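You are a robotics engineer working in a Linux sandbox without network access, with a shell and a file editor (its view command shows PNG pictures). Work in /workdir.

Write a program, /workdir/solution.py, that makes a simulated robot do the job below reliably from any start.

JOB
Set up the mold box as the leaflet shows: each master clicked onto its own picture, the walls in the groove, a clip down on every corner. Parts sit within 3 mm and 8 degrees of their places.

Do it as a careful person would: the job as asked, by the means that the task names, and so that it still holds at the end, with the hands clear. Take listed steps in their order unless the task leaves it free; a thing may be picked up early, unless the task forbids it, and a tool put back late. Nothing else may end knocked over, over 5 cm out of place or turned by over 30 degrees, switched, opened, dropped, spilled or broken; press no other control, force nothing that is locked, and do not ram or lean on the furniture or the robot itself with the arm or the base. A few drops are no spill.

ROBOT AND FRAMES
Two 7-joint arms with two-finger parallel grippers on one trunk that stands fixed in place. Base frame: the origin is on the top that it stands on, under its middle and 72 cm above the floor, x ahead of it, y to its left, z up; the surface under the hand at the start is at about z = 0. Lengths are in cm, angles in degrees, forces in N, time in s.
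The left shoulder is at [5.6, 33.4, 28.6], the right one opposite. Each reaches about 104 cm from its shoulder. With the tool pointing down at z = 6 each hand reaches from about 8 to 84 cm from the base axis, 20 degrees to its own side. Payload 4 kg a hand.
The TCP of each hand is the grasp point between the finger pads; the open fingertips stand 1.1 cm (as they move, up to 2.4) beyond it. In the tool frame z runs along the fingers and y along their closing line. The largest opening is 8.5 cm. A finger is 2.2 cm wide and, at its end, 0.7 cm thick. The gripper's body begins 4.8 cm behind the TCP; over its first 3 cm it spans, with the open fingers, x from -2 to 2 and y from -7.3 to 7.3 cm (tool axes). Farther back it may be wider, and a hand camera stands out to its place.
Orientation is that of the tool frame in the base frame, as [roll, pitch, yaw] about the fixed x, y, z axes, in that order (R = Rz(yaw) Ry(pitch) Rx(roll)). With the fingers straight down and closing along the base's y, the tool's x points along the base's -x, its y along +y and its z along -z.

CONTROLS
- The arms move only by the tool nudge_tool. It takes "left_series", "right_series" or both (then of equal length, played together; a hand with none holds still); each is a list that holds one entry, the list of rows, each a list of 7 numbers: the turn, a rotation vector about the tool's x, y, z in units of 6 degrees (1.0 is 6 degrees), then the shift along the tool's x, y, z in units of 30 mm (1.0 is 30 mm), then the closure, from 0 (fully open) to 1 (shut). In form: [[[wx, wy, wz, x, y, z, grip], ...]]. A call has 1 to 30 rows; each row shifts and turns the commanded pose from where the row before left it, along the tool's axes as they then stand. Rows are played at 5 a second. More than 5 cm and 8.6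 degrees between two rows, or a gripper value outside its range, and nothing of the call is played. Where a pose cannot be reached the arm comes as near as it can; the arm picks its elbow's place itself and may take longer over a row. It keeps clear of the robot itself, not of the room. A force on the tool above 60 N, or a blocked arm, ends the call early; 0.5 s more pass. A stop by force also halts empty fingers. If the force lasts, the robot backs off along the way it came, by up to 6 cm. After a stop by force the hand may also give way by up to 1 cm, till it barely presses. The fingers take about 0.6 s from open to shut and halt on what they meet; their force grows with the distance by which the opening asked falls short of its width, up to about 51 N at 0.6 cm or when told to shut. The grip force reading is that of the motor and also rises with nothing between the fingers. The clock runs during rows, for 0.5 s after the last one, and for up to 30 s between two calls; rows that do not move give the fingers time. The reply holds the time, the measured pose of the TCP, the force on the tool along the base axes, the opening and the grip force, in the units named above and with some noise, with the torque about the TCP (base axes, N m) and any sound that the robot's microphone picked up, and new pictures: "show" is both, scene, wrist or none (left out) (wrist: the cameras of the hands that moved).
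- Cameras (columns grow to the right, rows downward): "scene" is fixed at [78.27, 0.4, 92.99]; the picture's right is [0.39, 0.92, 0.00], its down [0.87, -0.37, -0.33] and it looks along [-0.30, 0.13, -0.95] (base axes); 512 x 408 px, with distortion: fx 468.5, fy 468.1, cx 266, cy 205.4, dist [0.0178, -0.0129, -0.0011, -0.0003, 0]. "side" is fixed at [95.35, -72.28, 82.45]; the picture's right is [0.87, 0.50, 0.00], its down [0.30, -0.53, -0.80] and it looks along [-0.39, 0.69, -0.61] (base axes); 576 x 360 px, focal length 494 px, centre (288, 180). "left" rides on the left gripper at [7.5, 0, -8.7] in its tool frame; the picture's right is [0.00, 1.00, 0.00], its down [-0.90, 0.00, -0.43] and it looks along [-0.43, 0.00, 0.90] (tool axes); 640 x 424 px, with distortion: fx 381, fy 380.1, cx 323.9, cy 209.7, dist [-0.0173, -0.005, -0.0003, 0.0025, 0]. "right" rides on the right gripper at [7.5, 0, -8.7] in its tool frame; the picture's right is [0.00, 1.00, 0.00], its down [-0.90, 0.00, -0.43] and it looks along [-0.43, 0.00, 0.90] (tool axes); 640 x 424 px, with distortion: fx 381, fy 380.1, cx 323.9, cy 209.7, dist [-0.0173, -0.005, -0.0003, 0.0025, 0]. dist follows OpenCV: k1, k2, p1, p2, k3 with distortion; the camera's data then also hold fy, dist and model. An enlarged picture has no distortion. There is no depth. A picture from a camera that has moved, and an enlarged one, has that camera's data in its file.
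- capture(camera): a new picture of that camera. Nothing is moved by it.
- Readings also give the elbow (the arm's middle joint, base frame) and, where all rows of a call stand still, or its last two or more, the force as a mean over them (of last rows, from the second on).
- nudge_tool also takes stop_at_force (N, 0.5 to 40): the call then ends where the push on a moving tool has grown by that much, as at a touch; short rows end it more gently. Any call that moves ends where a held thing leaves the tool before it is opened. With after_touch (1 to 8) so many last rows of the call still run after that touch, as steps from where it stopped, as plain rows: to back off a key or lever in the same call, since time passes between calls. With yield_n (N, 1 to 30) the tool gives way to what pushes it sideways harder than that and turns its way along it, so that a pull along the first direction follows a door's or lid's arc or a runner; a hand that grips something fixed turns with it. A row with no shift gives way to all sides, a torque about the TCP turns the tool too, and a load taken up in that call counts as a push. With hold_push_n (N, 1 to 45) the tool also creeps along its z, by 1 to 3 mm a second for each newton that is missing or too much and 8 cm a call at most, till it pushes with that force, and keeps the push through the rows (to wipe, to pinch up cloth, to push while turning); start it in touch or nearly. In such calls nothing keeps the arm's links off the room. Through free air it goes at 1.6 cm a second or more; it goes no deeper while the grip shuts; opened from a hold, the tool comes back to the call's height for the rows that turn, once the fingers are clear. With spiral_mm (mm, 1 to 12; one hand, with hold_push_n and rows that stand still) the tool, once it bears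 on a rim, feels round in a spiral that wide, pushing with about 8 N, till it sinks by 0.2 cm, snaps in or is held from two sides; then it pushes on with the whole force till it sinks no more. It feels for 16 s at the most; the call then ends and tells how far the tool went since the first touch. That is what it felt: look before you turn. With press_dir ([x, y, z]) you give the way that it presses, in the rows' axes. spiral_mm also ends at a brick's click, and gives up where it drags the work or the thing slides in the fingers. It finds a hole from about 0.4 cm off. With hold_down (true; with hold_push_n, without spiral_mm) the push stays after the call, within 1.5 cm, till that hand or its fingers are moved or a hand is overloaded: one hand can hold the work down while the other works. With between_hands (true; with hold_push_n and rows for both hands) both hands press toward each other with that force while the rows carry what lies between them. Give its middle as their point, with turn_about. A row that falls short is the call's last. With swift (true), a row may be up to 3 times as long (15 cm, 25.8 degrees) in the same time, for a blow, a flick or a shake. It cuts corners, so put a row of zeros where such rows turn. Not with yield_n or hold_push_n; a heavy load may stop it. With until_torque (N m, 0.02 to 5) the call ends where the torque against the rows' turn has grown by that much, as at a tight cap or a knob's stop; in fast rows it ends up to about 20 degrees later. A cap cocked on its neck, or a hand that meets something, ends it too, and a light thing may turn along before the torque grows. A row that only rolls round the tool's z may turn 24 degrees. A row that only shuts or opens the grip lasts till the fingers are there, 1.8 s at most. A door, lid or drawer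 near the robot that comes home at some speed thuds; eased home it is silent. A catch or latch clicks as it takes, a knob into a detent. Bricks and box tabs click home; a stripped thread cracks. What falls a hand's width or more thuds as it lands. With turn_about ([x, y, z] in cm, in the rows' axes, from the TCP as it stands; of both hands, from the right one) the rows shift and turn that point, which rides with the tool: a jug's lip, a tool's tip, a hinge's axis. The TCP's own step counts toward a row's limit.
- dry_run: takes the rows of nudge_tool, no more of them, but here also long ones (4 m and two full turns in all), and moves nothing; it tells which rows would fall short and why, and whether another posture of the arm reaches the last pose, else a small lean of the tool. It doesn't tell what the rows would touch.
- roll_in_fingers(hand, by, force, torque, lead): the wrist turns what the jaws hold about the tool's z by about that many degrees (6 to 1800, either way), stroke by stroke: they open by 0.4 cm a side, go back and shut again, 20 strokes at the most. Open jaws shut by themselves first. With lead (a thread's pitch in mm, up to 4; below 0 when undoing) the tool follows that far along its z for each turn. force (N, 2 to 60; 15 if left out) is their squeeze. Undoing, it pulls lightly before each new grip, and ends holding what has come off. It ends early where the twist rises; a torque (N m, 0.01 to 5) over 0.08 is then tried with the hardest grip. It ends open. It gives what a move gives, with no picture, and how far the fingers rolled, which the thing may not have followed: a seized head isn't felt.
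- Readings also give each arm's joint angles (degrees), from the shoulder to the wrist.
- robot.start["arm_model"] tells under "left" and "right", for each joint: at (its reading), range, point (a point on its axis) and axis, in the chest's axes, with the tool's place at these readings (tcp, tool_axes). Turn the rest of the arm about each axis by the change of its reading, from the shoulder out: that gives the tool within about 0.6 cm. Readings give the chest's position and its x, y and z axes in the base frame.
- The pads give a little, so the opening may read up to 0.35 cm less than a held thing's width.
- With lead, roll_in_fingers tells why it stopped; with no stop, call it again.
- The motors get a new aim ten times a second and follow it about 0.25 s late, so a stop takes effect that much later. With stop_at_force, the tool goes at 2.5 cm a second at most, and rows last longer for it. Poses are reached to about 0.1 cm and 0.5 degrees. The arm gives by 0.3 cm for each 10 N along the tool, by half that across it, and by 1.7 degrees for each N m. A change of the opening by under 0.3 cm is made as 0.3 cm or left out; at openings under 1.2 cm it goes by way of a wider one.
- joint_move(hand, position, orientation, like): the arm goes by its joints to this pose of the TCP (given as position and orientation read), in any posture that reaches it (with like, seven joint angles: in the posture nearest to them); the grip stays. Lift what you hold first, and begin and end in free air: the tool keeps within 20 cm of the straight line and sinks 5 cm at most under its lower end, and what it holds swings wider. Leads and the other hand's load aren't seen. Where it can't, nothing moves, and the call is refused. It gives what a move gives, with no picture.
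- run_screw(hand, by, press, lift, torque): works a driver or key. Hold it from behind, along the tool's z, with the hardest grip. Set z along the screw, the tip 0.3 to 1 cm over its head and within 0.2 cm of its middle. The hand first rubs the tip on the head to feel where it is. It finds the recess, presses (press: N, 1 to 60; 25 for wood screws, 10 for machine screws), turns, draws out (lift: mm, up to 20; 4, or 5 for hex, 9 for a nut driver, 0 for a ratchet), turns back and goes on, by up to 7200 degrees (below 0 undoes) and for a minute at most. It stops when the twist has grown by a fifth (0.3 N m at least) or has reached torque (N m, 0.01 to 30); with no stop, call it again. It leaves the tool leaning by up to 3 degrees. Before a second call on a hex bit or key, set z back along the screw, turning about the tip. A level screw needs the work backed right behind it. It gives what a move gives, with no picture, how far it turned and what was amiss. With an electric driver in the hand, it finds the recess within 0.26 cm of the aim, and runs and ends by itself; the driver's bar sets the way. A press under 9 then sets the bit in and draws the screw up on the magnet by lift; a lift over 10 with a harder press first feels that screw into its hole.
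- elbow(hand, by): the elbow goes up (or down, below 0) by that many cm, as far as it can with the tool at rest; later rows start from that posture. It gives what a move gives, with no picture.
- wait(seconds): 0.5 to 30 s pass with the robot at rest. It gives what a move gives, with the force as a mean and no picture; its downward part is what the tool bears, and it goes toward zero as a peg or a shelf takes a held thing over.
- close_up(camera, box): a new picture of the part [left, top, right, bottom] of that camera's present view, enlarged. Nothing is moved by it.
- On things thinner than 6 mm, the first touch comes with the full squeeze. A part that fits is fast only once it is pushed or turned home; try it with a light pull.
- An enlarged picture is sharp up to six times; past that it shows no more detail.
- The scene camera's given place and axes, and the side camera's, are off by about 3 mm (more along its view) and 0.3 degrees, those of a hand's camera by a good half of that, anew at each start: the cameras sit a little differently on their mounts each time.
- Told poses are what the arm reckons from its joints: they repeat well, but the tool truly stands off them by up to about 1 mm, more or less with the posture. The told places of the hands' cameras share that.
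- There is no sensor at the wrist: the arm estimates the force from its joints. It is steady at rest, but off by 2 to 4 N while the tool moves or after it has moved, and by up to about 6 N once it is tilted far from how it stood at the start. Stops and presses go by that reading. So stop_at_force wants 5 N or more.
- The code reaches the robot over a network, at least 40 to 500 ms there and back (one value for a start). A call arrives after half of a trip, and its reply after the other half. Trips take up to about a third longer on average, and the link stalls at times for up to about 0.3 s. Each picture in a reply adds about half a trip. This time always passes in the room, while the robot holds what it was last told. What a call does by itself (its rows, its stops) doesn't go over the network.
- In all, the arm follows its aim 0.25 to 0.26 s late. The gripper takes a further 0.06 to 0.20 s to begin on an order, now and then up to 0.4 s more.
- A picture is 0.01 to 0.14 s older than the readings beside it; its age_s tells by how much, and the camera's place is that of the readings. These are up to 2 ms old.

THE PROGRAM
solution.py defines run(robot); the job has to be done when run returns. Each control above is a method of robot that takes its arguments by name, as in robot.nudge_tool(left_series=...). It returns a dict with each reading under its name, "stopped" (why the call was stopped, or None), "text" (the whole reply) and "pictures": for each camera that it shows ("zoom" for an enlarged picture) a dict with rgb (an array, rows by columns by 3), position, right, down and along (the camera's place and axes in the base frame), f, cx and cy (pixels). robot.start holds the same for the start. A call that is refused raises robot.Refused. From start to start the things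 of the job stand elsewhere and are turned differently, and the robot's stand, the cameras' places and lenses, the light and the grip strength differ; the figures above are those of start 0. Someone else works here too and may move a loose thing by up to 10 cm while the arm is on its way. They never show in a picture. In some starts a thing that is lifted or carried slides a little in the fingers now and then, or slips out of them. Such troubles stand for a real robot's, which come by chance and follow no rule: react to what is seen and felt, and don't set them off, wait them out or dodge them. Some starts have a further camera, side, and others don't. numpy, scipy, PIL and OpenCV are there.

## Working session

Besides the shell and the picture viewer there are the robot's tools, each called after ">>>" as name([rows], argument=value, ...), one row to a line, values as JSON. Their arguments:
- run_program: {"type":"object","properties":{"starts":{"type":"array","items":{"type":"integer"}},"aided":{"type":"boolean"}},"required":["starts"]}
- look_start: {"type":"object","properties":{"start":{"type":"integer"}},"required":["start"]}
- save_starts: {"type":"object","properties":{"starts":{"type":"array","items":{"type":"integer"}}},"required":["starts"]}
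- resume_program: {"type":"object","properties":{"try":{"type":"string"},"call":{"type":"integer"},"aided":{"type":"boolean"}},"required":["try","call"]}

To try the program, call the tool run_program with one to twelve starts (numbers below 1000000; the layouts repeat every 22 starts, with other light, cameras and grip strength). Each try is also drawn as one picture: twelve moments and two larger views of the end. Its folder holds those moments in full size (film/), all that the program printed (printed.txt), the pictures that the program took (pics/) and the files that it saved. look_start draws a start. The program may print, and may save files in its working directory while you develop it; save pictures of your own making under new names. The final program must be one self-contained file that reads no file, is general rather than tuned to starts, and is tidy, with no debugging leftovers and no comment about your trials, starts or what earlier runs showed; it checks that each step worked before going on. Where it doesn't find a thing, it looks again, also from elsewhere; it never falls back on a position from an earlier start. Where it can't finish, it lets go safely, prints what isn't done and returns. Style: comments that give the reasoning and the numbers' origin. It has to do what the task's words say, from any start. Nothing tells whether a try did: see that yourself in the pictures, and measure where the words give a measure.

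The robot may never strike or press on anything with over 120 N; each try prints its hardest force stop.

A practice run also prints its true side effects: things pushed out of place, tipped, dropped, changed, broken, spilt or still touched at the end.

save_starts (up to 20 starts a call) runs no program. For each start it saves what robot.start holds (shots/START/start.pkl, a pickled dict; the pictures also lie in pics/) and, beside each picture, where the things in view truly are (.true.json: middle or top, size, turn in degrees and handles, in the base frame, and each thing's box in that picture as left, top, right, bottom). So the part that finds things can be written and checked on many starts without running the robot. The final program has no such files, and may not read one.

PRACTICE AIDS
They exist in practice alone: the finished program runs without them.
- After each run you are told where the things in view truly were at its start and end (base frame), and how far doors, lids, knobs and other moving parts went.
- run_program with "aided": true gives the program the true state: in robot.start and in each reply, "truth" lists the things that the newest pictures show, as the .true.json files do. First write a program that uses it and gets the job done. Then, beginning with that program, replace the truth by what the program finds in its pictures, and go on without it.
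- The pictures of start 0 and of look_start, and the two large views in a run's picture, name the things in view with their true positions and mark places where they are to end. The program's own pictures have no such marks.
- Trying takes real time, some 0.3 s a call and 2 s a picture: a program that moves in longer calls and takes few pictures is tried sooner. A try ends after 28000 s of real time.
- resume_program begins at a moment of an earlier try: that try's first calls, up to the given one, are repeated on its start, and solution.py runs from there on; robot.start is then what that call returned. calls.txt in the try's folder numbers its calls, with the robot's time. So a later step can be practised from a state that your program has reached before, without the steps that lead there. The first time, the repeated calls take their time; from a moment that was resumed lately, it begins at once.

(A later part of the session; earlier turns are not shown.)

>>> run_program(starts=[3000,3001,3002,3003,3004,3005,3006,3007,3008,3009], aided=true)

```text
start 3000: the program ran to its end; ended at 1022 s after 529 calls; force stops 0; side effects: none; picture: runs/032_start3000/film.png
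truly, at the start (base frame, cm): long wall middle [50.5, -19.0, 3.4], turned 90.0 degrees; long wall middle [43.5, -19.0, 3.4], turned 90.0 degrees; short wall middle [44.0, 15.5, 3.4], turned -180.0 degrees; short wall middle [44.0, 22.5, 3.4], turned -180.0 degrees; corner clip middle [57.6, 26.7, 1.8], turned 86.0 degrees; corner clip middle [35.5, 13.2, 1.8], turned -167.0 degrees; corner clip middle [37.9, 0.2, 1.8], turned 59.0 degrees; corner clip middle [55.7, 12.5, 1.8], turned -3.0 degrees; heart master middle [35.7, -21.4, 1.6], turned 159.0 degrees; star master middle [66.9, 17.4, 0.6], turned -95.0 degrees; drop master middle [64.8, -4.8, 1.6], turned 15.0 degrees; mold base plate middle [50.0, 0.0, 2.0], turned 90.0 degrees; mold kit board middle [49.0, 0.0, 1.2], turned 90.0 degrees; mold box leaflet middle [20.1, 6.3, 13.3], turned 93.0 degrees
truly, at the end (base frame, cm): long wall middle [55.3, -0.7, 4.0], turned 87.0 degrees; long wall middle [46.8, -0.2, 4.0], turned 87.0 degrees; short wall middle [50.7, -6.4, 4.0], turned 177.0 degrees; short wall middle [51.4, 5.5, 4.0], turned 177.0 degrees; corner clip middle [55.7, 5.2, 6.2], turned 177.0 degrees; corner clip middle [46.5, -6.1, 6.2], turned 87.0 degrees; corner clip middle [55.0, -6.6, 6.2], turned -3.0 degrees; corner clip middle [47.1, 5.8, 6.2], turned -3.0 degrees; heart master middle [50.9, -4.1, 3.0], turned 87.0 degrees; star master middle [50.9, -0.4, 3.0], turned 86.0 degrees; drop master middle [51.2, 3.3, 3.0], turned 87.0 degrees
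Setback: the star slipped out of the fingers
Setback: the clip has moved
Setback: the clip slipped out of the fingers
Setback: the clip wasn't pressed home

start 3001: the program ran to its end; ended at 1695 s after 1164 calls; force stops 0; side effects: none; picture: runs/032_start3001/film.png
truly, at the start (base frame, cm): long wall middle [50.5, -19.0, 3.4], turned 90.0 degrees; long wall middle [43.5, -19.0, 3.4], turned 90.0 degrees; short wall middle [44.0, 15.5, 3.4], turned -180.0 degrees; short wall middle [44.0, 22.5, 3.4], turned -180.0 degrees; corner clip middle [64.4, 6.3, 1.8], turned -90.0 degrees; corner clip middle [58.6, 12.9, 1.8], turned 138.0 degrees; corner clip middle [47.1, -10.9, 1.8], turned -16.0 degrees; corner clip middle [41.3, 0.4, 1.8], turned 67.0 degrees; heart master middle [63.3, -8.2, 1.6], turned 2.0 degrees; star master middle [38.6, -26.7, 1.6], turned 77.0 degrees; drop master middle [35.1, -4.0, 1.6], turned -122.0 degrees; mold base plate middle [50.0, 0.0, 2.0], turned 90.0 degrees; mold kit board middle [49.0, 0.0, 1.2], turned 90.0 degrees; mold box leaflet middle [17.0, 2.7, 13.3], turned 91.0 degrees
truly, at the end (base frame, cm): long wall middle [54.4, -1.7, 4.4], turned 91.0 degrees; long wall middle [45.9, -1.4, 4.0], turned 91.0 degrees; short wall middle [50.2, -7.4, 4.0], turned -179.0 degrees; short wall middle [50.0, 4.7, 4.0], turned -179.0 degrees; corner clip middle [38.1, -3.0, 1.8], turned -179.0 degrees; corner clip middle [50.5, 12.9, 1.8], turned -83.0 degrees; corner clip middle [45.9, -7.5, 6.2], turned 0.0 degrees; corner clip middle [45.7, 4.6, 6.2], turned 2.0 degrees; heart master middle [50.3, -5.0, 3.0], turned 91.0 degrees; star master middle [50.0, -1.3, 3.0], turned 91.0 degrees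; drop master middle [50.0, 2.4, 3.0], turned 91.0 degrees
Setback: the hands find no way to meet
Setback: the long wall slipped out of the fingers
Setback: the clip slipped out of the fingers
Setback: the clip doesn't go in
Setback: the clip doesn't go in
Setback: the clip doesn't go in
Setback: the clip doesn't go in
Setback: the clip doesn't go in
Setback: the clip has moved
Setback: the clip doesn't go in
Setback: the clip doesn't go in
Setback: the clip doesn't go in
Setback: the clip doesn't go in
Setback: the clip doesn't go in
Setback: the clip doesn't go in
Setback: the clip doesn't go in
Not done: clip, clip

start 3002: the program ran to its end; ended at 669 s after 437 calls; force stops 0; side effects: none; picture: runs/032_start3002/film.png
truly, at the start (base frame, cm): long wall middle [50.5, -29.0, 3.4], turned 90.0 degrees; long wall middle [43.5, -29.0, 3.4], turned 90.0 degrees; short wall middle [44.0, 5.5, 3.4], turned -180.0 degrees; short wall middle [44.0, 12.5, 3.4], turned -180.0 degrees; corner clip middle [62.4, 19.1, 1.8], turned -141.0 degrees; corner clip middle [39.5, -5.3, 1.8], turned -163.0 degrees; corner clip middle [66.7, 6.2, 1.3], turned 82.0 degrees; corner clip middle [59.8, 11.3, 1.8], turned -49.0 degrees; heart master middle [66.1, -23.7, 1.1], turned 112.0 degrees; star master middle [63.8, -5.0, 1.6], turned -162.0 degrees; drop master middle [37.5, -24.3, 1.6], turned 32.0 degrees; mold base plate middle [50.0, -10.0, 2.0], turned 90.0 degrees; mold kit board middle [49.0, -10.0, 1.2], turned 90.0 degrees; mold box leaflet middle [17.8, 0.7, 13.3], turned 94.0 degrees
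truly, at the end (base frame, cm): long wall middle [54.3, -10.0, 4.0], turned 90.0 degrees; long wall middle [45.8, -10.0, 4.0], turned 90.0 degrees; short wall middle [50.1, -16.0, 4.0], turned 180.0 degrees; short wall middle [50.1, -4.0, 4.0], turned -180.0 degrees; corner clip middle [45.8, -16.1, 6.2], turned -180.0 degrees; corner clip middle [45.8, -3.9, 6.2], turned -91.0 degrees; corner clip middle [54.3, -3.9, 6.2], turned -180.0 degrees; corner clip middle [54.3, -16.1, 6.2], turned -180.0 degrees; heart master middle [50.2, -13.7, 3.0], turned 90.0 degrees; star master middle [49.9, -10.0, 3.0], turned 89.0 degrees; drop master middle [50.0, -6.3, 3.0], turned 90.0 degrees

start 3003: the program ran to its end; ended at 877 s after 500 calls; force stops 0; side effects: none; picture: runs/032_start3003/film.png
truly, at the start (base frame, cm): long wall middle [50.5, -24.0, 3.4], turned 90.0 degrees; long wall middle [43.5, -24.0, 3.4], turned 90.0 degrees; short wall middle [44.0, 10.5, 3.4], turned -180.0 degrees; short wall middle [44.0, 17.5, 3.4], turned -180.0 degrees; corner clip middle [64.0, 4.7, 1.8], turned -103.0 degrees; corner clip middle [41.7, 21.4, 1.8], turned -56.0 degrees; corner clip middle [37.6, 2.5, 1.8], turned -114.0 degrees; corner clip middle [35.6, 11.0, 1.8], turned 175.0 degrees; heart master middle [55.6, -33.2, 1.6], turned -123.0 degrees; star master middle [66.8, 13.1, 0.6], turned 18.0 degrees; drop master middle [40.2, -30.1, 1.6], turned 140.0 degrees; mold base plate middle [50.0, -5.0, 2.0], turned 90.0 degrees; mold kit board middle [49.0, -5.0, 1.2], turned 90.0 degrees; mold box leaflet middle [20.2, 3.4, 13.3], turned 91.0 degrees
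truly, at the end (base frame, cm): long wall middle [54.5, -4.8, 4.0], turned 91.0 degrees; long wall middle [46.0, -4.9, 4.0], turned 91.0 degrees; short wall middle [50.4, -11.0, 4.0], turned -179.0 degrees; short wall middle [50.2, 1.1, 4.0], turned -179.0 degrees; corner clip middle [54.4, 1.2, 6.2], turned 1.0 degrees; corner clip middle [54.6, -11.0, 6.2], turned -178.0 degrees; corner clip middle [45.9, 1.0, 6.2], turned 0.0 degrees; corner clip middle [46.1, -11.1, 6.2], turned 90.0 degrees; heart master middle [50.4, -8.6, 3.0], turned 91.0 degrees; star master middle [50.1, -4.9, 3.0], turned 91.0 degrees; drop master middle [50.2, -1.2, 3.0], turned 91.0 degrees
Setback: the heart slipped out of the fingers
Setback: the heart slipped out of the fingers

start 3004: the program ran to its end; ended at 709 s after 409 calls; force stops 0; side effects: none; picture: runs/032_start3004/film.png
truly, at the start (base frame, cm): long wall middle [50.5, -19.0, 3.4], turned 90.0 degrees; long wall middle [43.5, -19.0, 3.4], turned 90.0 degrees; short wall middle [44.0, 15.5, 3.4], turned 180.0 degrees; short wall middle [44.0, 22.5, 3.4], turned 180.0 degrees; corner clip middle [53.9, 14.9, 1.8], turned -53.0 degrees; corner clip middle [55.7, 27.3, 1.8], turned -38.0 degrees; corner clip middle [38.5, 9.2, 1.8], turned 26.0 degrees; corner clip middle [44.2, 30.6, 1.5], turned 145.0 degrees; heart master middle [43.6, -28.6, 1.6], turned 103.0 degrees; star master middle [67.0, -9.6, 0.6], turned -46.0 degrees; drop master middle [64.8, -24.8, 1.6], turned -141.0 degrees; mold box leaflet middle [18.7, 3.8, 13.3], turned 86.0 degrees; mold base plate middle [50.0, 0.0, 2.0], turned 90.0 degrees; mold kit board middle [49.0, 0.0, 1.2], turned 90.0 degrees
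truly, at the end (base frame, cm): long wall middle [54.4, 0.0, 4.0], turned 90.0 degrees; long wall middle [45.9, 0.0, 4.0], turned 90.0 degrees; short wall middle [50.2, -5.9, 4.0], turned -180.0 degrees; short wall middle [50.2, 6.0, 4.0], turned -180.0 degrees; corner clip middle [45.9, 6.0, 6.2], turned -90.0 degrees; corner clip middle [54.5, -5.9, 6.2], turned 90.0 degrees; corner clip middle [45.9, -5.9, 6.2], turned 180.0 degrees; corner clip middle [54.4, 6.1, 6.2], turned 91.0 degrees; heart master middle [50.3, -3.7, 3.0], turned 90.0 degrees; star master middle [50.0, 0.0, 3.0], turned 91.0 degrees; drop master middle [50.1, 3.7, 3.0], turned 90.0 degrees

start 3005: the program ran to its end; ended at 750 s after 439 calls; force stops 0; side effects: none; picture: runs/032_start3005/film.png
truly, at the start (base frame, cm): long wall middle [50.5, -9.0, 3.4], turned 90.0 degrees; long wall middle [43.5, -9.0, 3.4], turned 90.0 degrees; short wall middle [44.0, 25.5, 3.4], turned -180.0 degrees; short wall middle [44.0, 32.5, 3.4], turned -180.0 degrees; corner clip middle [66.5, -1.3, 0.8], turned 178.0 degrees; corner clip middle [60.9, 37.5, 1.8], turned 15.0 degrees; corner clip middle [33.9, 26.8, 1.8], turned 52.0 degrees; corner clip middle [38.2, 42.0, 1.3], turned 76.0 degrees; heart master middle [36.4, 6.3, 1.6], turned 134.0 degrees; star master middle [39.3, 0.7, 1.6], turned 38.0 degrees; drop master middle [47.2, -11.0, 1.6], turned 9.0 degrees; mold base plate middle [50.0, 10.0, 2.0], turned 90.0 degrees; mold kit board middle [49.0, 10.0, 1.2], turned 90.0 degrees; mold box leaflet middle [18.7, 0.9, 13.3], turned 93.0 degrees
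truly, at the end (base frame, cm): long wall middle [46.1, 9.6, 4.0], turned 90.0 degrees; long wall middle [54.6, 9.7, 4.0], turned 90.0 degrees; short wall middle [50.3, 3.6, 4.0], turned -180.0 degrees; short wall middle [50.3, 15.6, 4.0], turned -180.0 degrees; corner clip middle [54.6, 3.6, 6.2], turned -90.0 degrees; corner clip middle [46.0, 15.6, 6.2], turned 0.0 degrees; corner clip middle [46.1, 3.6, 6.2], turned 1.0 degrees; corner clip middle [54.5, 15.7, 6.2], turned 91.0 degrees; heart master middle [50.4, 5.9, 3.0], turned 90.0 degrees; star master middle [50.2, 9.6, 3.0], turned 90.0 degrees; drop master middle [50.2, 13.3, 3.0], turned 90.0 degrees
Setback: the clip has moved

start 3006: the program ran to its end; ended at 786 s after 412 calls; force stops 0; side effects: none; picture: runs/032_start3006/film.png
truly, at the start (base frame, cm): long wall middle [29.3, -13.8, 3.4], turned 45.0 degrees; long wall middle [24.4, -8.8, 3.4], turned 45.0 degrees; short wall middle [49.1, 15.2, 3.4], turned 135.0 degrees; short wall middle [54.1, 20.2, 3.4], turned 135.0 degrees; corner clip middle [48.0, 25.7, 1.8], turned 49.0 degrees; corner clip middle [68.9, 15.8, 1.8], turned -90.0 degrees; corner clip middle [40.5, -14.6, 1.8], turned 26.0 degrees; corner clip middle [54.9, -11.4, 1.3], turned -157.0 degrees; heart master middle [37.6, -20.8, 1.6], turned 151.0 degrees; star master middle [68.1, 5.0, 1.6], turned 53.0 degrees; drop master middle [45.1, 12.2, 1.6], turned -116.0 degrees; mold box leaflet middle [26.9, 29.0, 13.3], turned 50.0 degrees; mold base plate middle [42.4, 0.0, 2.0], turned 45.0 degrees; mold kit board middle [41.7, 0.7, 1.2], turned 45.0 degrees
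truly, at the end (base frame, cm): long wall middle [45.0, -2.3, 4.0], turned 47.0 degrees; long wall middle [38.8, 3.4, 4.0], turned 47.0 degrees; short wall middle [37.8, -3.9, 4.0], turned 137.0 degrees; short wall middle [45.9, 5.0, 4.0], turned 137.0 degrees; corner clip middle [42.8, 7.9, 6.2], turned 47.0 degrees; corner clip middle [40.9, -6.8, 6.2], turned -133.0 degrees; corner clip middle [34.6, -1.0, 6.2], turned -43.0 degrees; corner clip middle [49.0, 2.1, 6.2], turned -42.0 degrees; heart master middle [39.4, -2.2, 3.0], turned 47.0 degrees; star master middle [41.7, 0.7, 3.0], turned 47.0 degrees; drop master middle [44.3, 3.3, 3.0], turned 47.0 degrees; mold box leaflet middle [26.9, 29.0, 13.3], turned 50.0 degrees

start 3007: the program ran to its end; ended at 714 s after 417 calls; force stops 0; side effects: none; picture: runs/032_start3007/film.png
truly, at the start (base frame, cm): long wall middle [50.5, -19.0, 3.4], turned 90.0 degrees; long wall middle [43.5, -19.0, 3.4], turned 90.0 degrees; short wall middle [44.0, 15.5, 3.4], turned -180.0 degrees; short wall middle [44.0, 22.5, 3.4], turned -180.0 degrees; corner clip middle [40.1, 9.4, 1.8], turned -63.0 degrees; corner clip middle [42.7, 29.6, 1.8], turned 38.0 degrees; corner clip middle [38.6, -2.2, 1.8], turned 120.0 degrees; corner clip middle [67.0, 3.5, 0.8], turned 49.0 degrees; heart master middle [65.7, -28.1, 1.2], turned -91.0 degrees; star master middle [54.0, -16.3, 1.6], turned 62.0 degrees; drop master middle [39.8, -26.0, 1.6], turned 47.0 degrees; mold base plate middle [50.0, 0.0, 2.0], turned 90.0 degrees; mold kit board middle [49.0, 0.0, 1.2], turned 90.0 degrees; mold box leaflet middle [17.1, 4.8, 13.3], turned 92.0 degrees
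truly, at the end (base frame, cm): long wall middle [53.9, 0.1, 4.0], turned 92.0 degrees; long wall middle [45.4, -0.1, 4.0], turned 92.0 degrees; short wall middle [49.8, -6.0, 4.0], turned -178.0 degrees; short wall middle [49.4, 6.0, 4.0], turned -179.0 degrees; corner clip middle [45.5, -6.2, 6.2], turned 0.0 degrees; corner clip middle [54.1, -5.9, 6.2], turned 92.0 degrees; corner clip middle [45.2, 5.9, 6.2], turned 91.0 degrees; corner clip middle [53.7, 6.0, 6.2], turned 1.0 degrees; heart master middle [49.8, -3.7, 3.0], turned 91.0 degrees; star master middle [49.5, 0.0, 3.0], turned 92.0 degrees; drop master middle [49.4, 3.7, 3.0], turned 92.0 degrees

start 3008: the program ran to its end; ended at 623 s after 407 calls; force stops 0; side effects: none; picture: runs/032_start3008/film.png
truly, at the start (base frame, cm): long wall middle [50.5, -9.0, 3.4], turned 90.0 degrees; long wall middle [43.5, -9.0, 3.4], turned 90.0 degrees; short wall middle [44.0, 25.5, 3.4], turned -180.0 degrees; short wall middle [44.0, 32.5, 3.4], turned -180.0 degrees; corner clip middle [45.1, 21.8, 1.8], turned 38.0 degrees; corner clip middle [61.7, 33.3, 1.8], turned 96.0 degrees; corner clip middle [67.0, 22.2, 0.8], turned -151.0 degrees; corner clip middle [48.7, 28.9, 1.8], turned -37.0 degrees; heart master middle [36.1, -10.3, 1.6], turned -146.0 degrees; star master middle [57.4, 22.2, 1.6], turned 89.0 degrees; drop master middle [63.3, -3.3, 1.6], turned -34.0 degrees; mold box leaflet middle [20.9, 1.3, 13.3], turned 91.0 degrees; mold base plate middle [50.0, 10.0, 2.0], turned 90.0 degrees; mold kit board middle [49.0, 10.0, 1.2], turned 90.0 degrees
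truly, at the end (base frame, cm): long wall middle [45.4, 9.7, 4.0], turned 91.0 degrees; long wall middle [53.9, 9.9, 4.0], turned 91.0 degrees; short wall middle [49.8, 3.8, 4.0], turned -179.0 degrees; short wall middle [49.5, 15.8, 4.0], turned -178.0 degrees; corner clip middle [54.0, 3.9, 6.2], turned 1.0 degrees; corner clip middle [45.2, 15.7, 6.2], turned 91.0 degrees; corner clip middle [53.8, 15.9, 6.2], turned 1.0 degrees; corner clip middle [45.5, 3.7, 6.2], turned 91.0 degrees; heart master middle [49.8, 6.1, 3.0], turned 91.0 degrees; star master middle [49.5, 9.8, 3.0], turned 91.0 degrees; drop master middle [49.5, 13.5, 3.0], turned 91.0 degrees

start 3009: the simulator could not run this start; take another
```

```bash
cd /workdir && grep -n "" runs/032_start3001/log.txt | sed -n '/SETBACK the hands/,$p' | cut -c1-230 | awk '/long wall/{f=1} f' | head -120
```

```text
68:#98 153s sight scene long wall ((0.72), (0.96), <43.60 -18.85 3.40|-0.0 0.0 89.9>, <-0.00 -0.00 0.00|0.0 0.0 0.0>) TRUE [43.5, -19.0, 3.4] y90.0 t0 [o020]
69:#99 153s sight scene long wall ((0.64), (0.84), <50.59 -18.87 3.40|-0.0 0.0 89.9>, <0.07 -0.00 -0.00|0.0 -0.0 0.0>) TRUE [50.5, -19.0, 3.4] y90.0 t0 [o021]
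70:#100 153s sight scene short wall ((0.75), (0.91), <44.20 22.49 3.40|0.0 0.0 -0.1>, <0.01 -0.01 -0.00|-0.0 -0.0 0.1>) TRUE [44.0, 22.5, 3.4] y-180.0 t0 [o022]
71:#101 153s sight scene short wall ((0.71), (0.94), <44.19 15.50 3.40|-0.0 0.0 -0.1>, <0.01 -0.00 0.00|0.0 0.0 -0.0>) TRUE [44.0, 15.5, 3.4] y-180.0 t0 [o023]
72:#102 153s sight scene star ((0.97), 1, <38.51 8.76 1.55|0.0 -0.0 119.2>, <-0.42 -0.14 0.00|0.0 -0.0 -0.6>) TRUE [38.5, 8.7, 1.6] y-97.0 t0 [o024]
73:#103 153s sight scene clip ((0.83), 1, <41.38 0.50 1.80|0.0 -0.0 -23.9>, <0.02 -0.00 0.00|-0.0 -0.0 -0.0>) TRUE [41.3, 0.4, 1.8] y67.0 t0 [o025]
74:#104 153s sight scene clip ((0.87), 1, <47.13 -10.80 1.80|0.0 -0.0 -15.9>, <-0.06 0.00 -0.00|0.0 0.0 0.0>) TRUE [47.1, -10.9, 1.8] y-16.0 t0 [o026]
75:#105 153s sight scene clip ((0.83), 1, <58.70 12.90 1.80|0.0 -0.0 -41.9>, <-0.05 0.00 -0.00|0.0 0.0 0.2>) TRUE [58.6, 12.9, 1.8] y138.0 t0 [o027]
76:#106 153s sight scene drop ((0.91), 1, <35.19 -3.88 1.55|0.0 -0.0 -121.8>, <0.00 0.01 0.00|0.0 0.0 0.0>) TRUE [35.1, -4.0, 1.6] y-122.0 t0 [o028]
77:#107 153s sight scene clip ((0.85), 1, <64.48 6.26 1.80|0.0 0.0 -90.0>, <-0.00 -0.00 -0.00|-0.0 0.0 0.0>) TRUE [64.4, 6.3, 1.8] y-90.0 t0 [o029]
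78:#108 153s sight scene heart ((0.98), 1, <63.34 -8.08 1.55|-0.0 0.0 2.0>, <-0.00 0.00 0.00|0.0 0.0 -0.0>) TRUE [63.3, -8.2, 1.6] y2.0 t0 [o030]
79:#109 153s plan star right 0.3 grip <0.09 -0.12 2.13|55.6 -171.2 -0.0> 2.86 twists 257 55 leans 0 0 
80:#112 170s sight right star ((0.96), 1, <38.49 8.75 1.55|-0.0 -0.0 119.2>, <-0.00 0.03 -0.00|-0.0 0.0 0.0>) TRUE [38.5, 8.7, 1.6] y-97.0 t0 [o031]
81:#114 172s near 0.97 <38.49 8.75 1.55|-0.0 -0.0 119.2> <0.00 0.00 0.00|0.0 0.0 -0.0> [o032]
82:#116 175s gripped 2.83 2.86 43.5 [0.1 0.4 2.8] 
83:#117 175s load0 0.94 0.95 
84:#117 175s load 0.94 <-0.00 -0.02 0.00|-0.0 -0.0 -0.4> 2.83 TRUE [38.5, 8.7, 1.6] y-97.0 t0 <38.51 8.76 1.57|0.0 -0.1 119.2> [o033]
85:#121 179s meet 4.0 [52. -2. 16.] 55 60 leans 90 90 
86:#124 187s load0 0.93 0.94 
87:#124 187s load 0.93 <0.00 0.00 -0.00|0.0 -0.0 0.1> 2.83 TRUE [52.1, 0.0, 16.1] y0.0 t90 <52.17 0.08 16.07|15.4 119.0 -119.5> [o034]
88:#127 195s offer 0.86 <0.21 -0.04 0.05|0.4 -0.0 0.1> [o035]
89:#127 195s socket [0.24 0.33 0.99 0.36 0.25] [o036]
90:#132 211s plate right [(0.96), (0.96), (0.96)] 111 <0.00 0.02 0.00|0.0 0.0 -0.0> [o037]
91:#133 211s load0 0.94 0.95 
92:#133 211s load 0.94 <0.00 0.00 -0.00|-0.0 0.0 0.1> 2.83 TRUE [49.9, 0.1, 5.4] y90.0 t0 <50.09 0.08 5.45|-0.1 0.1 89.5> [o038]
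93:#137 217s lowered star 0.21 [-1.8 -0.5  2.7] [ 0.16 -0.27  0.03] <-0.05 0.05 0.00|-0.3 -0.1 0.3>  
94:#140 221s plate right [(0.97), (0.97), (0.97)] 118 <0.23 -0.15 0.00|0.0 0.0 0.1> [o039]
95:#141 221s sits right star 0.93 17 <-0.02 -0.06 0.00|0.0 0.0 0.1> TRUE [50.0, 0.3, 3.1] y90.0 t0 [o040]
96:#145 227s touch [ 0.02 -0.02  0.1 ] [-1.6 -0.6  6.7] 
97:#149 232s   > nudge_tool {} [heard: snap] 
98:#149 232s press 4 [-0.01 -0.06 -0.04] [-1.7 -0.6 32.3] True 
99:#150 235s SEATED star TRUE [50.0, 0.3, 3.0] y90.0 t0 
100:#151 235s plan heart right 0.42 grip <-0.00 -0.08 2.13|180.0 -0.0 0.0> 2.85 twists 202 124 leans 0 0 
101:#154 243s sight right heart ((0.95), 1, <63.41 -8.05 1.55|0.0 -0.0 2.2>, <0.08 0.03 0.00|0.0 -0.0 0.1>) TRUE [63.3, -8.2, 1.6] y2.0 t0 [o041]
102:#156 245s near 0.93 <63.41 -8.01 1.50|0.0 -0.0 2.4> <0.00 0.03 -0.05|0.0 0.0 0.2> [o042]
103:#160 251s gripped 2.79 2.85 43.5 [-1.8  0.6  0.6] 
104:#161 251s load0 0.91 0.91 
105:#161 251s load 0.91 <0.04 -0.02 -0.00|0.0 0.0 0.2> 2.79 TRUE [63.3, -8.2, 1.6] y2.0 t0 <63.38 -8.02 1.51|0.1 0.1 2.1> [o043]
106:#164 257s plate right [(0.96), (0.96), (0.96)] 85 <-0.00 -0.03 0.00|0.0 0.0 -0.0> [o044]
107:#165 257s load0 0.93 0.93 
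108:#165 257s load 0.93 <0.00 0.00 0.00|-0.0 -0.0 -0.1> 2.79 TRUE [50.2, -3.5, 5.5] y90.0 t0 <50.20 -3.45 5.48|-0.2 0.0 89.9> [o045]
109:#173 269s lowered heart 0.07 [-1.7  0.4  6.5] [-0.2  -0.23  0.2 ] <0.04 0.06 0.00|0.3 0.2 -0.1>  
110:#177 273s plate right [(0.98), (0.98), (0.98)] 89 <0.02 -0.06 0.00|0.0 0.0 0.2> [o046]
111:#178 273s sits right heart 0.92 14 <-0.02 -0.00 0.00|0.0 0.0 0.2> TRUE [50.4, -3.4, 3.1] y90.0 t0 [o047]
112:#183 281s touch [0.1 0.  0.1] [-1.4  0.8  1.3] 
113:#186 285s   > nudge_tool {} [heard: snap] 
114:#186 285s press 3 [ 0.05 -0.06 -0.02] [-1.   0.4 20.7] True 
115:#187 287s SEATED heart TRUE [50.3, -3.4, 3.0] y90.0 t0 
116:#188 287s plan drop right 0.79 grip <0.00 -0.40 2.33|127.3 -127.3 0.0> 2.16 twists 78 220 leans 0 0 
117:#191 292s sight right drop ((0.91), 1, <35.17 -3.97 1.55|-0.0 -0.0 -121.8>, <0.09 0.03 -0.00|-0.0 -0.0 0.0>) TRUE [35.1, -4.0, 1.6] y-122.0 t0 [o048]
118:#193 294s near 0.89 <35.18 -3.97 1.53|-0.0 -0.0 -121.8> <-0.00 0.00 -0.02|-0.0 0.0 -0.0> [o049]
119:#196 299s gripped 2.17 2.16 43.6 [-0.1 -0.1  0.7] 
120:#197 299s load0 0.95 0.96 
121:#197 299s load 0.95 <-0.03 -0.01 0.00|0.0 -0.0 0.3> 2.17 TRUE [35.2, -4.0, 1.6] y-122.0 t0 <35.16 -3.95 1.51|0.0 0.0 -122.0> [o050]
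122:#200 307s plate right [(0.96), (0.96), (0.96)] 104 <0.03 0.02 0.00|0.0 0.0 -0.0> [o051]
123:#201 307s load0 0.97 0.97 
124:#201 307s load 0.97 <0.01 -0.00 0.00|0.0 -0.0 -0.1> 2.17 TRUE [50.2, 4.0, 5.5] y91.0 t0 <50.39 4.06 5.47|0.2 0.0 90.4> [o052]
125:#209 318s lowered drop 0.04 [-1.9 -0.4  6.2] [-0.08 -0.06 -0.08] <0.05 -0.00 -0.00|-0.3 0.1 0.1>  
126:#213 323s plate right [(0.96), (0.96), (0.96)] 112 <-0.09 -0.02 0.00|0.0 0.0 -0.0> [o053]
127:#214 323s sits right drop 0.95 11 <-0.01 0.04 0.00|0.0 0.0 1.3> TRUE [50.2, 3.9, 3.1] y92.0 t0 [o054]
128:#218 329s touch [0.03 0.11 0.09] [-1.4  0.6  5.7] 
129:#221 333s   > nudge_tool {} [heard: snap] 
130:#221 333s press 3 [-0.02  0.1  -0.06] [-0.8  0.9 24.1] True 
131:#222 336s SEATED drop TRUE [50.2, 3.9, 3.0] y90.0 t0 
132:#223 336s plan long wall right 0.14 grip <0.00 0.00 2.64|180.0 0.0 0.0> 0.5 twists 108 125 leans 0 0 
133:#226 341s sight right long wall ((0.66), (0.84), <50.59 -18.98 3.40|0.0 -0.0 89.9>, <-0.11 -0.00 0.00|-0.0 -0.0 0.0>) TRUE [50.5, -19.0, 3.4] y90.0 t0 [o055]
134:#226 341s outline 0.78 <50.60 -18.99 3.40|0.0 -0.0 89.9> [o056]
135:#228 345s near 0.77 <50.59 -18.97 3.40|0.0 -0.0 89.8> <0.02 0.01 0.00|-0.0 0.0 -0.1> [o057]
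136:#232 352s gripped 0.47 0.5 41.0 [-0.2  0.3  1.4] 
137:#234 355s   > nudge_tool {} [stopped in row 7 (right hand): the held thing left the tool; the commanded pose is now the] 
138:#234 355s SETBACK the long wall slipped out of the fingers [(8.51, ), (0.0, stopped in row 7 (right hand): the held thing left the tool; the comma)] 
139:#237 361s plate scene [(0.96), (0.96), (0.96)] 157 <-0.06 -0.01 0.00|0.0 0.0 -0.0> [o058]
140:#238 361s sight scene long wall ((0.71), (0.97), <43.60 -18.85 3.40|-0.0 0.0 89.9>, <0.00 0.00 0.00|0.0 0.0 0.0>) TRUE [43.5, -19.0, 3.4] y90.0 t0 [o059]
141:#239 361s sight scene long wall ((0.55), (0.71), <51.82 -15.98 3.40|0.0 -0.0 92.7>, <2.99 -1.22 -0.00|-0.0 0.0 2.8>) TRUE [51.8, -12.1, 4.2] y90.0 t8 [o060]
142:#240 361s sight scene short wall ((0.74), (0.91), <44.20 22.50 3.40|0.0 0.0 -0.1>, <0.00 0.00 -0.00|0.0 -0.0 -0.0>) TRUE [44.0, 22.5, 3.4] y-180.0 t0 [o061]
143:#241 361s sight scene short wall ((0.71), (0.93), <44.19 15.51 3.40|0.0 0.0 -0.1>, <-0.00 0.00 0.00|0.0 0.0 -0.0>) TRUE [44.0, 15.5, 3.4] y-180.0 t0 [o062]
144:#242 361s sight scene clip ((0.81), 1, <41.43 0.48 1.80|0.0 -0.0 -23.9>, <0.05 -0.00 0.00|0.0 -0.0 0.0>) TRUE [41.3, 0.4, 1.8] y67.0 t0 [o063]
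145:#243 361s sight scene clip ((0.86), 1, <47.17 -10.81 1.80|0.0 -0.0 -15.9>, <0.05 -0.00 -0.00|-0.0 0.0 -0.0>) TRUE [47.1, -10.9, 1.8] y-16.0 t0 [o064]
146:#244 361s sight scene clip ((0.83), 1, <58.73 12.87 1.80|0.0 -0.0 -42.1>, <0.05 -0.00 0.00|-0.0 -0.0 -0.2>) TRUE [58.6, 12.9, 1.8] y138.0 t0 [o065]
147:#245 361s sight scene clip ((0.85), 1, <64.48 6.26 1.80|0.0 0.0 -90.0>, <0.00 -0.00 -0.00|-0.0 0.0 -0.0>) TRUE [64.4, 6.3, 1.8] y-90.0 t0 [o066]
148:#246 361s plan long wall right 0.44 grip <0.00 0.00 2.64|180.0 0.0 0.0> 0.5 twists 108 125 leans 0 0 
149:#249 374s sight right long wall ((0.62), (0.81), <52.15 -13.83 3.40|0.0 -0.0 87.0>, <2.13 -0.42 0.00|-0.0 -0.0 -5.7>) TRUE [51.8, -12.1, 4.2] y90.0 t8 [o067]
150:#250 374s plan long wall right 0.14 grip <0.00 0.00 2.64|180.0 0.0 0.0> 0.5 twists 116 125 leans 0 0 
151:#253 378s sight right long wall ((0.59), (0.8), <51.64 -12.03 4.80|0.0 0.0 87.2>, <1.77 0.59 1.40|-0.0 -0.0 0.2>) TRUE [51.8, -12.1, 4.2] y90.0 t8 [o068]
152:#254 378s plan long wall right 0.14 grip <0.00 0.00 2.64|180.0 0.0 0.0> 0.5 twists 118 125 leans 0 0 
153:#257 383s sight right long wall ((0.57), (0.76), <51.64 -11.80 4.80|-0.0 -0.0 87.3>, <0.24 0.01 -0.00|0.0 0.0 0.1>) TRUE [51.8, -12.1, 4.2] y90.0 t8 [o069]
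154:#257 383s outline 0.61 <51.64 -11.81 4.80|-0.0 -0.0 87.3> [o070]
155:#259 388s near 0.46 <51.61 -11.77 4.80|-0.0 -0.0 87.1> <0.03 0.04 0.00|0.0 0.0 -0.2> [o071]
156:#261 392s gripped 0.51 0.5 40.8 [1.5 0.2 1.4] 
157:#264 396s plate right [(0.94), (0.94), (0.94)] 95 <0.03 -0.01 0.00|0.0 0.0 -0.0> [o072]
158:#265 396s load 0.73 <-0.00 -0.05 -0.00|0.0 -0.0 0.5> 0.47 TRUE [54.5, -0.2, 5.8] y90.0 t8 <54.56 0.21 6.79|-0.0 0.1 89.4> [o073]
159:#273 407s lowered long wall 0.87 [1.  0.2 2.1] [-0.16  0.11  0.12] <0.26 0.08 0.00|-0.3 0.4 0.4>  
160:#276 413s sounded 0.85  
161:#278 414s plate right [(0.6), (0.97), (0.97)] 103 <-0.35 -0.10 0.00|0.0 0.0 -0.1> [o074]
162:#279 414s load 0.71 <-0.00 0.00 0.00|0.0 -0.0 0.2> 0.47 TRUE [54.5, -0.5, 6.8] y90.0 t1 <54.54 0.15 6.77|0.2 0.2 89.6> [o075]
163:#287 427s lowered long wall 0.81 [-0.6  1.2  2.1] [-0.25 -0.09  0.1 ] <0.05 -0.00 0.00|-0.2 -0.0 -0.1>  
164:#288 444s spiral 0.38 [-0.4 -2.   9.4] <0.43 -0.17 0.01|0.2 -2.6 0.4> the right tool went since the first touch: [-0.26, 0.32, -0.49] 
165:#291 450s sounded 0.05  
166:#293 452s plate right [(0.61), (0.96), (0.96)] 99 <-0.52 0.23 0.00|0.0 0.0 0.6> [o076]
167:#294 452s load 0.74 <0.00 -0.01 -0.00|-0.0 0.0 -0.3> 0.47 TRUE [54.6, -0.8, 6.4] y91.0 t2 <54.66 -0.22 6.29|-0.9 1.1 90.3> [o077]
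168:#302 464s lowered long wall 0.72 [-1.1  0.7  0.8] [-0.14 -0.27  0.04] <0.30 0.01 0.00|0.2 0.2 -0.4>  
169:#303 481s spiral 0.22 [-0.5  2.3  7.1] <0.28 -0.15 0.01|-0.0 -2.9 0.3> the right tool went since the first touch: [-0.17, 0.0, -0.51] 
170:#306 487s sounded -0.07  
171:#308 488s plate right [(0.59), (0.94), (0.94)] 92 <-0.62 0.08 0.00|0.0 0.0 0.2> [o078]
172:#309 488s load 0.75 <-0.00 0.03 -0.00|0.0 0.0 0.1> 0.47 TRUE [54.5, -1.2, 6.5] y91.0 t1 <54.54 -0.63 6.46|-0.2 0.6 90.4> [o079]
173:#317 501s lowered long wall 0.75 [0.2 0.1 2.1] [-0.03 -0.14  0.04] <-0.27 -0.05 -0.00|0.0 -0.2 0.1>  
174:#318 518s spiral 0.5 [-2.8 -0.6  8.2] <-0.12 0.03 0.00|0.1 -0.6 0.7> the right tool went since the first touch: [0.05, 0.1, -0.2] 
175:#322 523s plate right [(0.96), (0.96), (0.96)] 98 <0.03 -0.06 0.00|0.0 0.0 -1.0> [o080]
176:#323 523s teal [0.84 7.1 ] 
177:#323 523s sits right long wall 0.85 24 <0.00 0.04 0.00|0.0 0.0 -0.0> TRUE [54.3, -2.1, 4.4] y90.0 t4 [o081]
178:#323 523s SEATED long wall TRUE [54.3, -2.1, 4.4] y90.0 t4 
179:#324 523s plan long wall right 0.03 grip <0.00 0.00 2.64|180.0 0.0 0.0> 0.5 twists 111 129 leans 0 0 
180:#327 527s sight right long wall ((0.77), (0.94), <43.65 -18.95 3.40|0.0 -0.0 89.7>, <-0.10 -0.05 0.00|-0.0 -0.0 -0.2>) TRUE [43.5, -19.0, 3.4] y90.0 t0 [o082]
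181:#327 527s outline 0.92 <43.65 -18.96 3.40|0.0 -0.0 89.7> [o083]
182:#329 531s near 0.67 <43.65 -18.96 3.40|0.0 -0.0 89.8> <0.01 -0.01 0.00|0.0 -0.0 0.1> [o084]
183:#334 539s gripped 0.47 0.5 41.1 [-1.7  0.3  2.9] 
184:#337 544s plate right [(0.97), (0.97), (0.97)] 59 <-0.03 0.03 0.00|0.0 0.0 0.0> [o085]
185:#338 544s load 0.85 <0.00 -0.01 0.00|-0.0 -0.0 0.2> 0.47 TRUE [45.9, -1.3, 6.8] y90.0 t0 <46.01 -1.24 6.77|-0.2 -0.2 89.4> [o086]
186:#346 556s lowered long wall -0.02 [ 0.2 -1.3  1.1] [0.28 0.01 0.25] <0.02 0.02 0.00|0.1 -0.0 -0.3>  
187:#349 559s plate right [(0.98), (0.98), (0.98)] 58 <0.01 -0.03 0.00|0.0 0.0 0.1> [o087]
```

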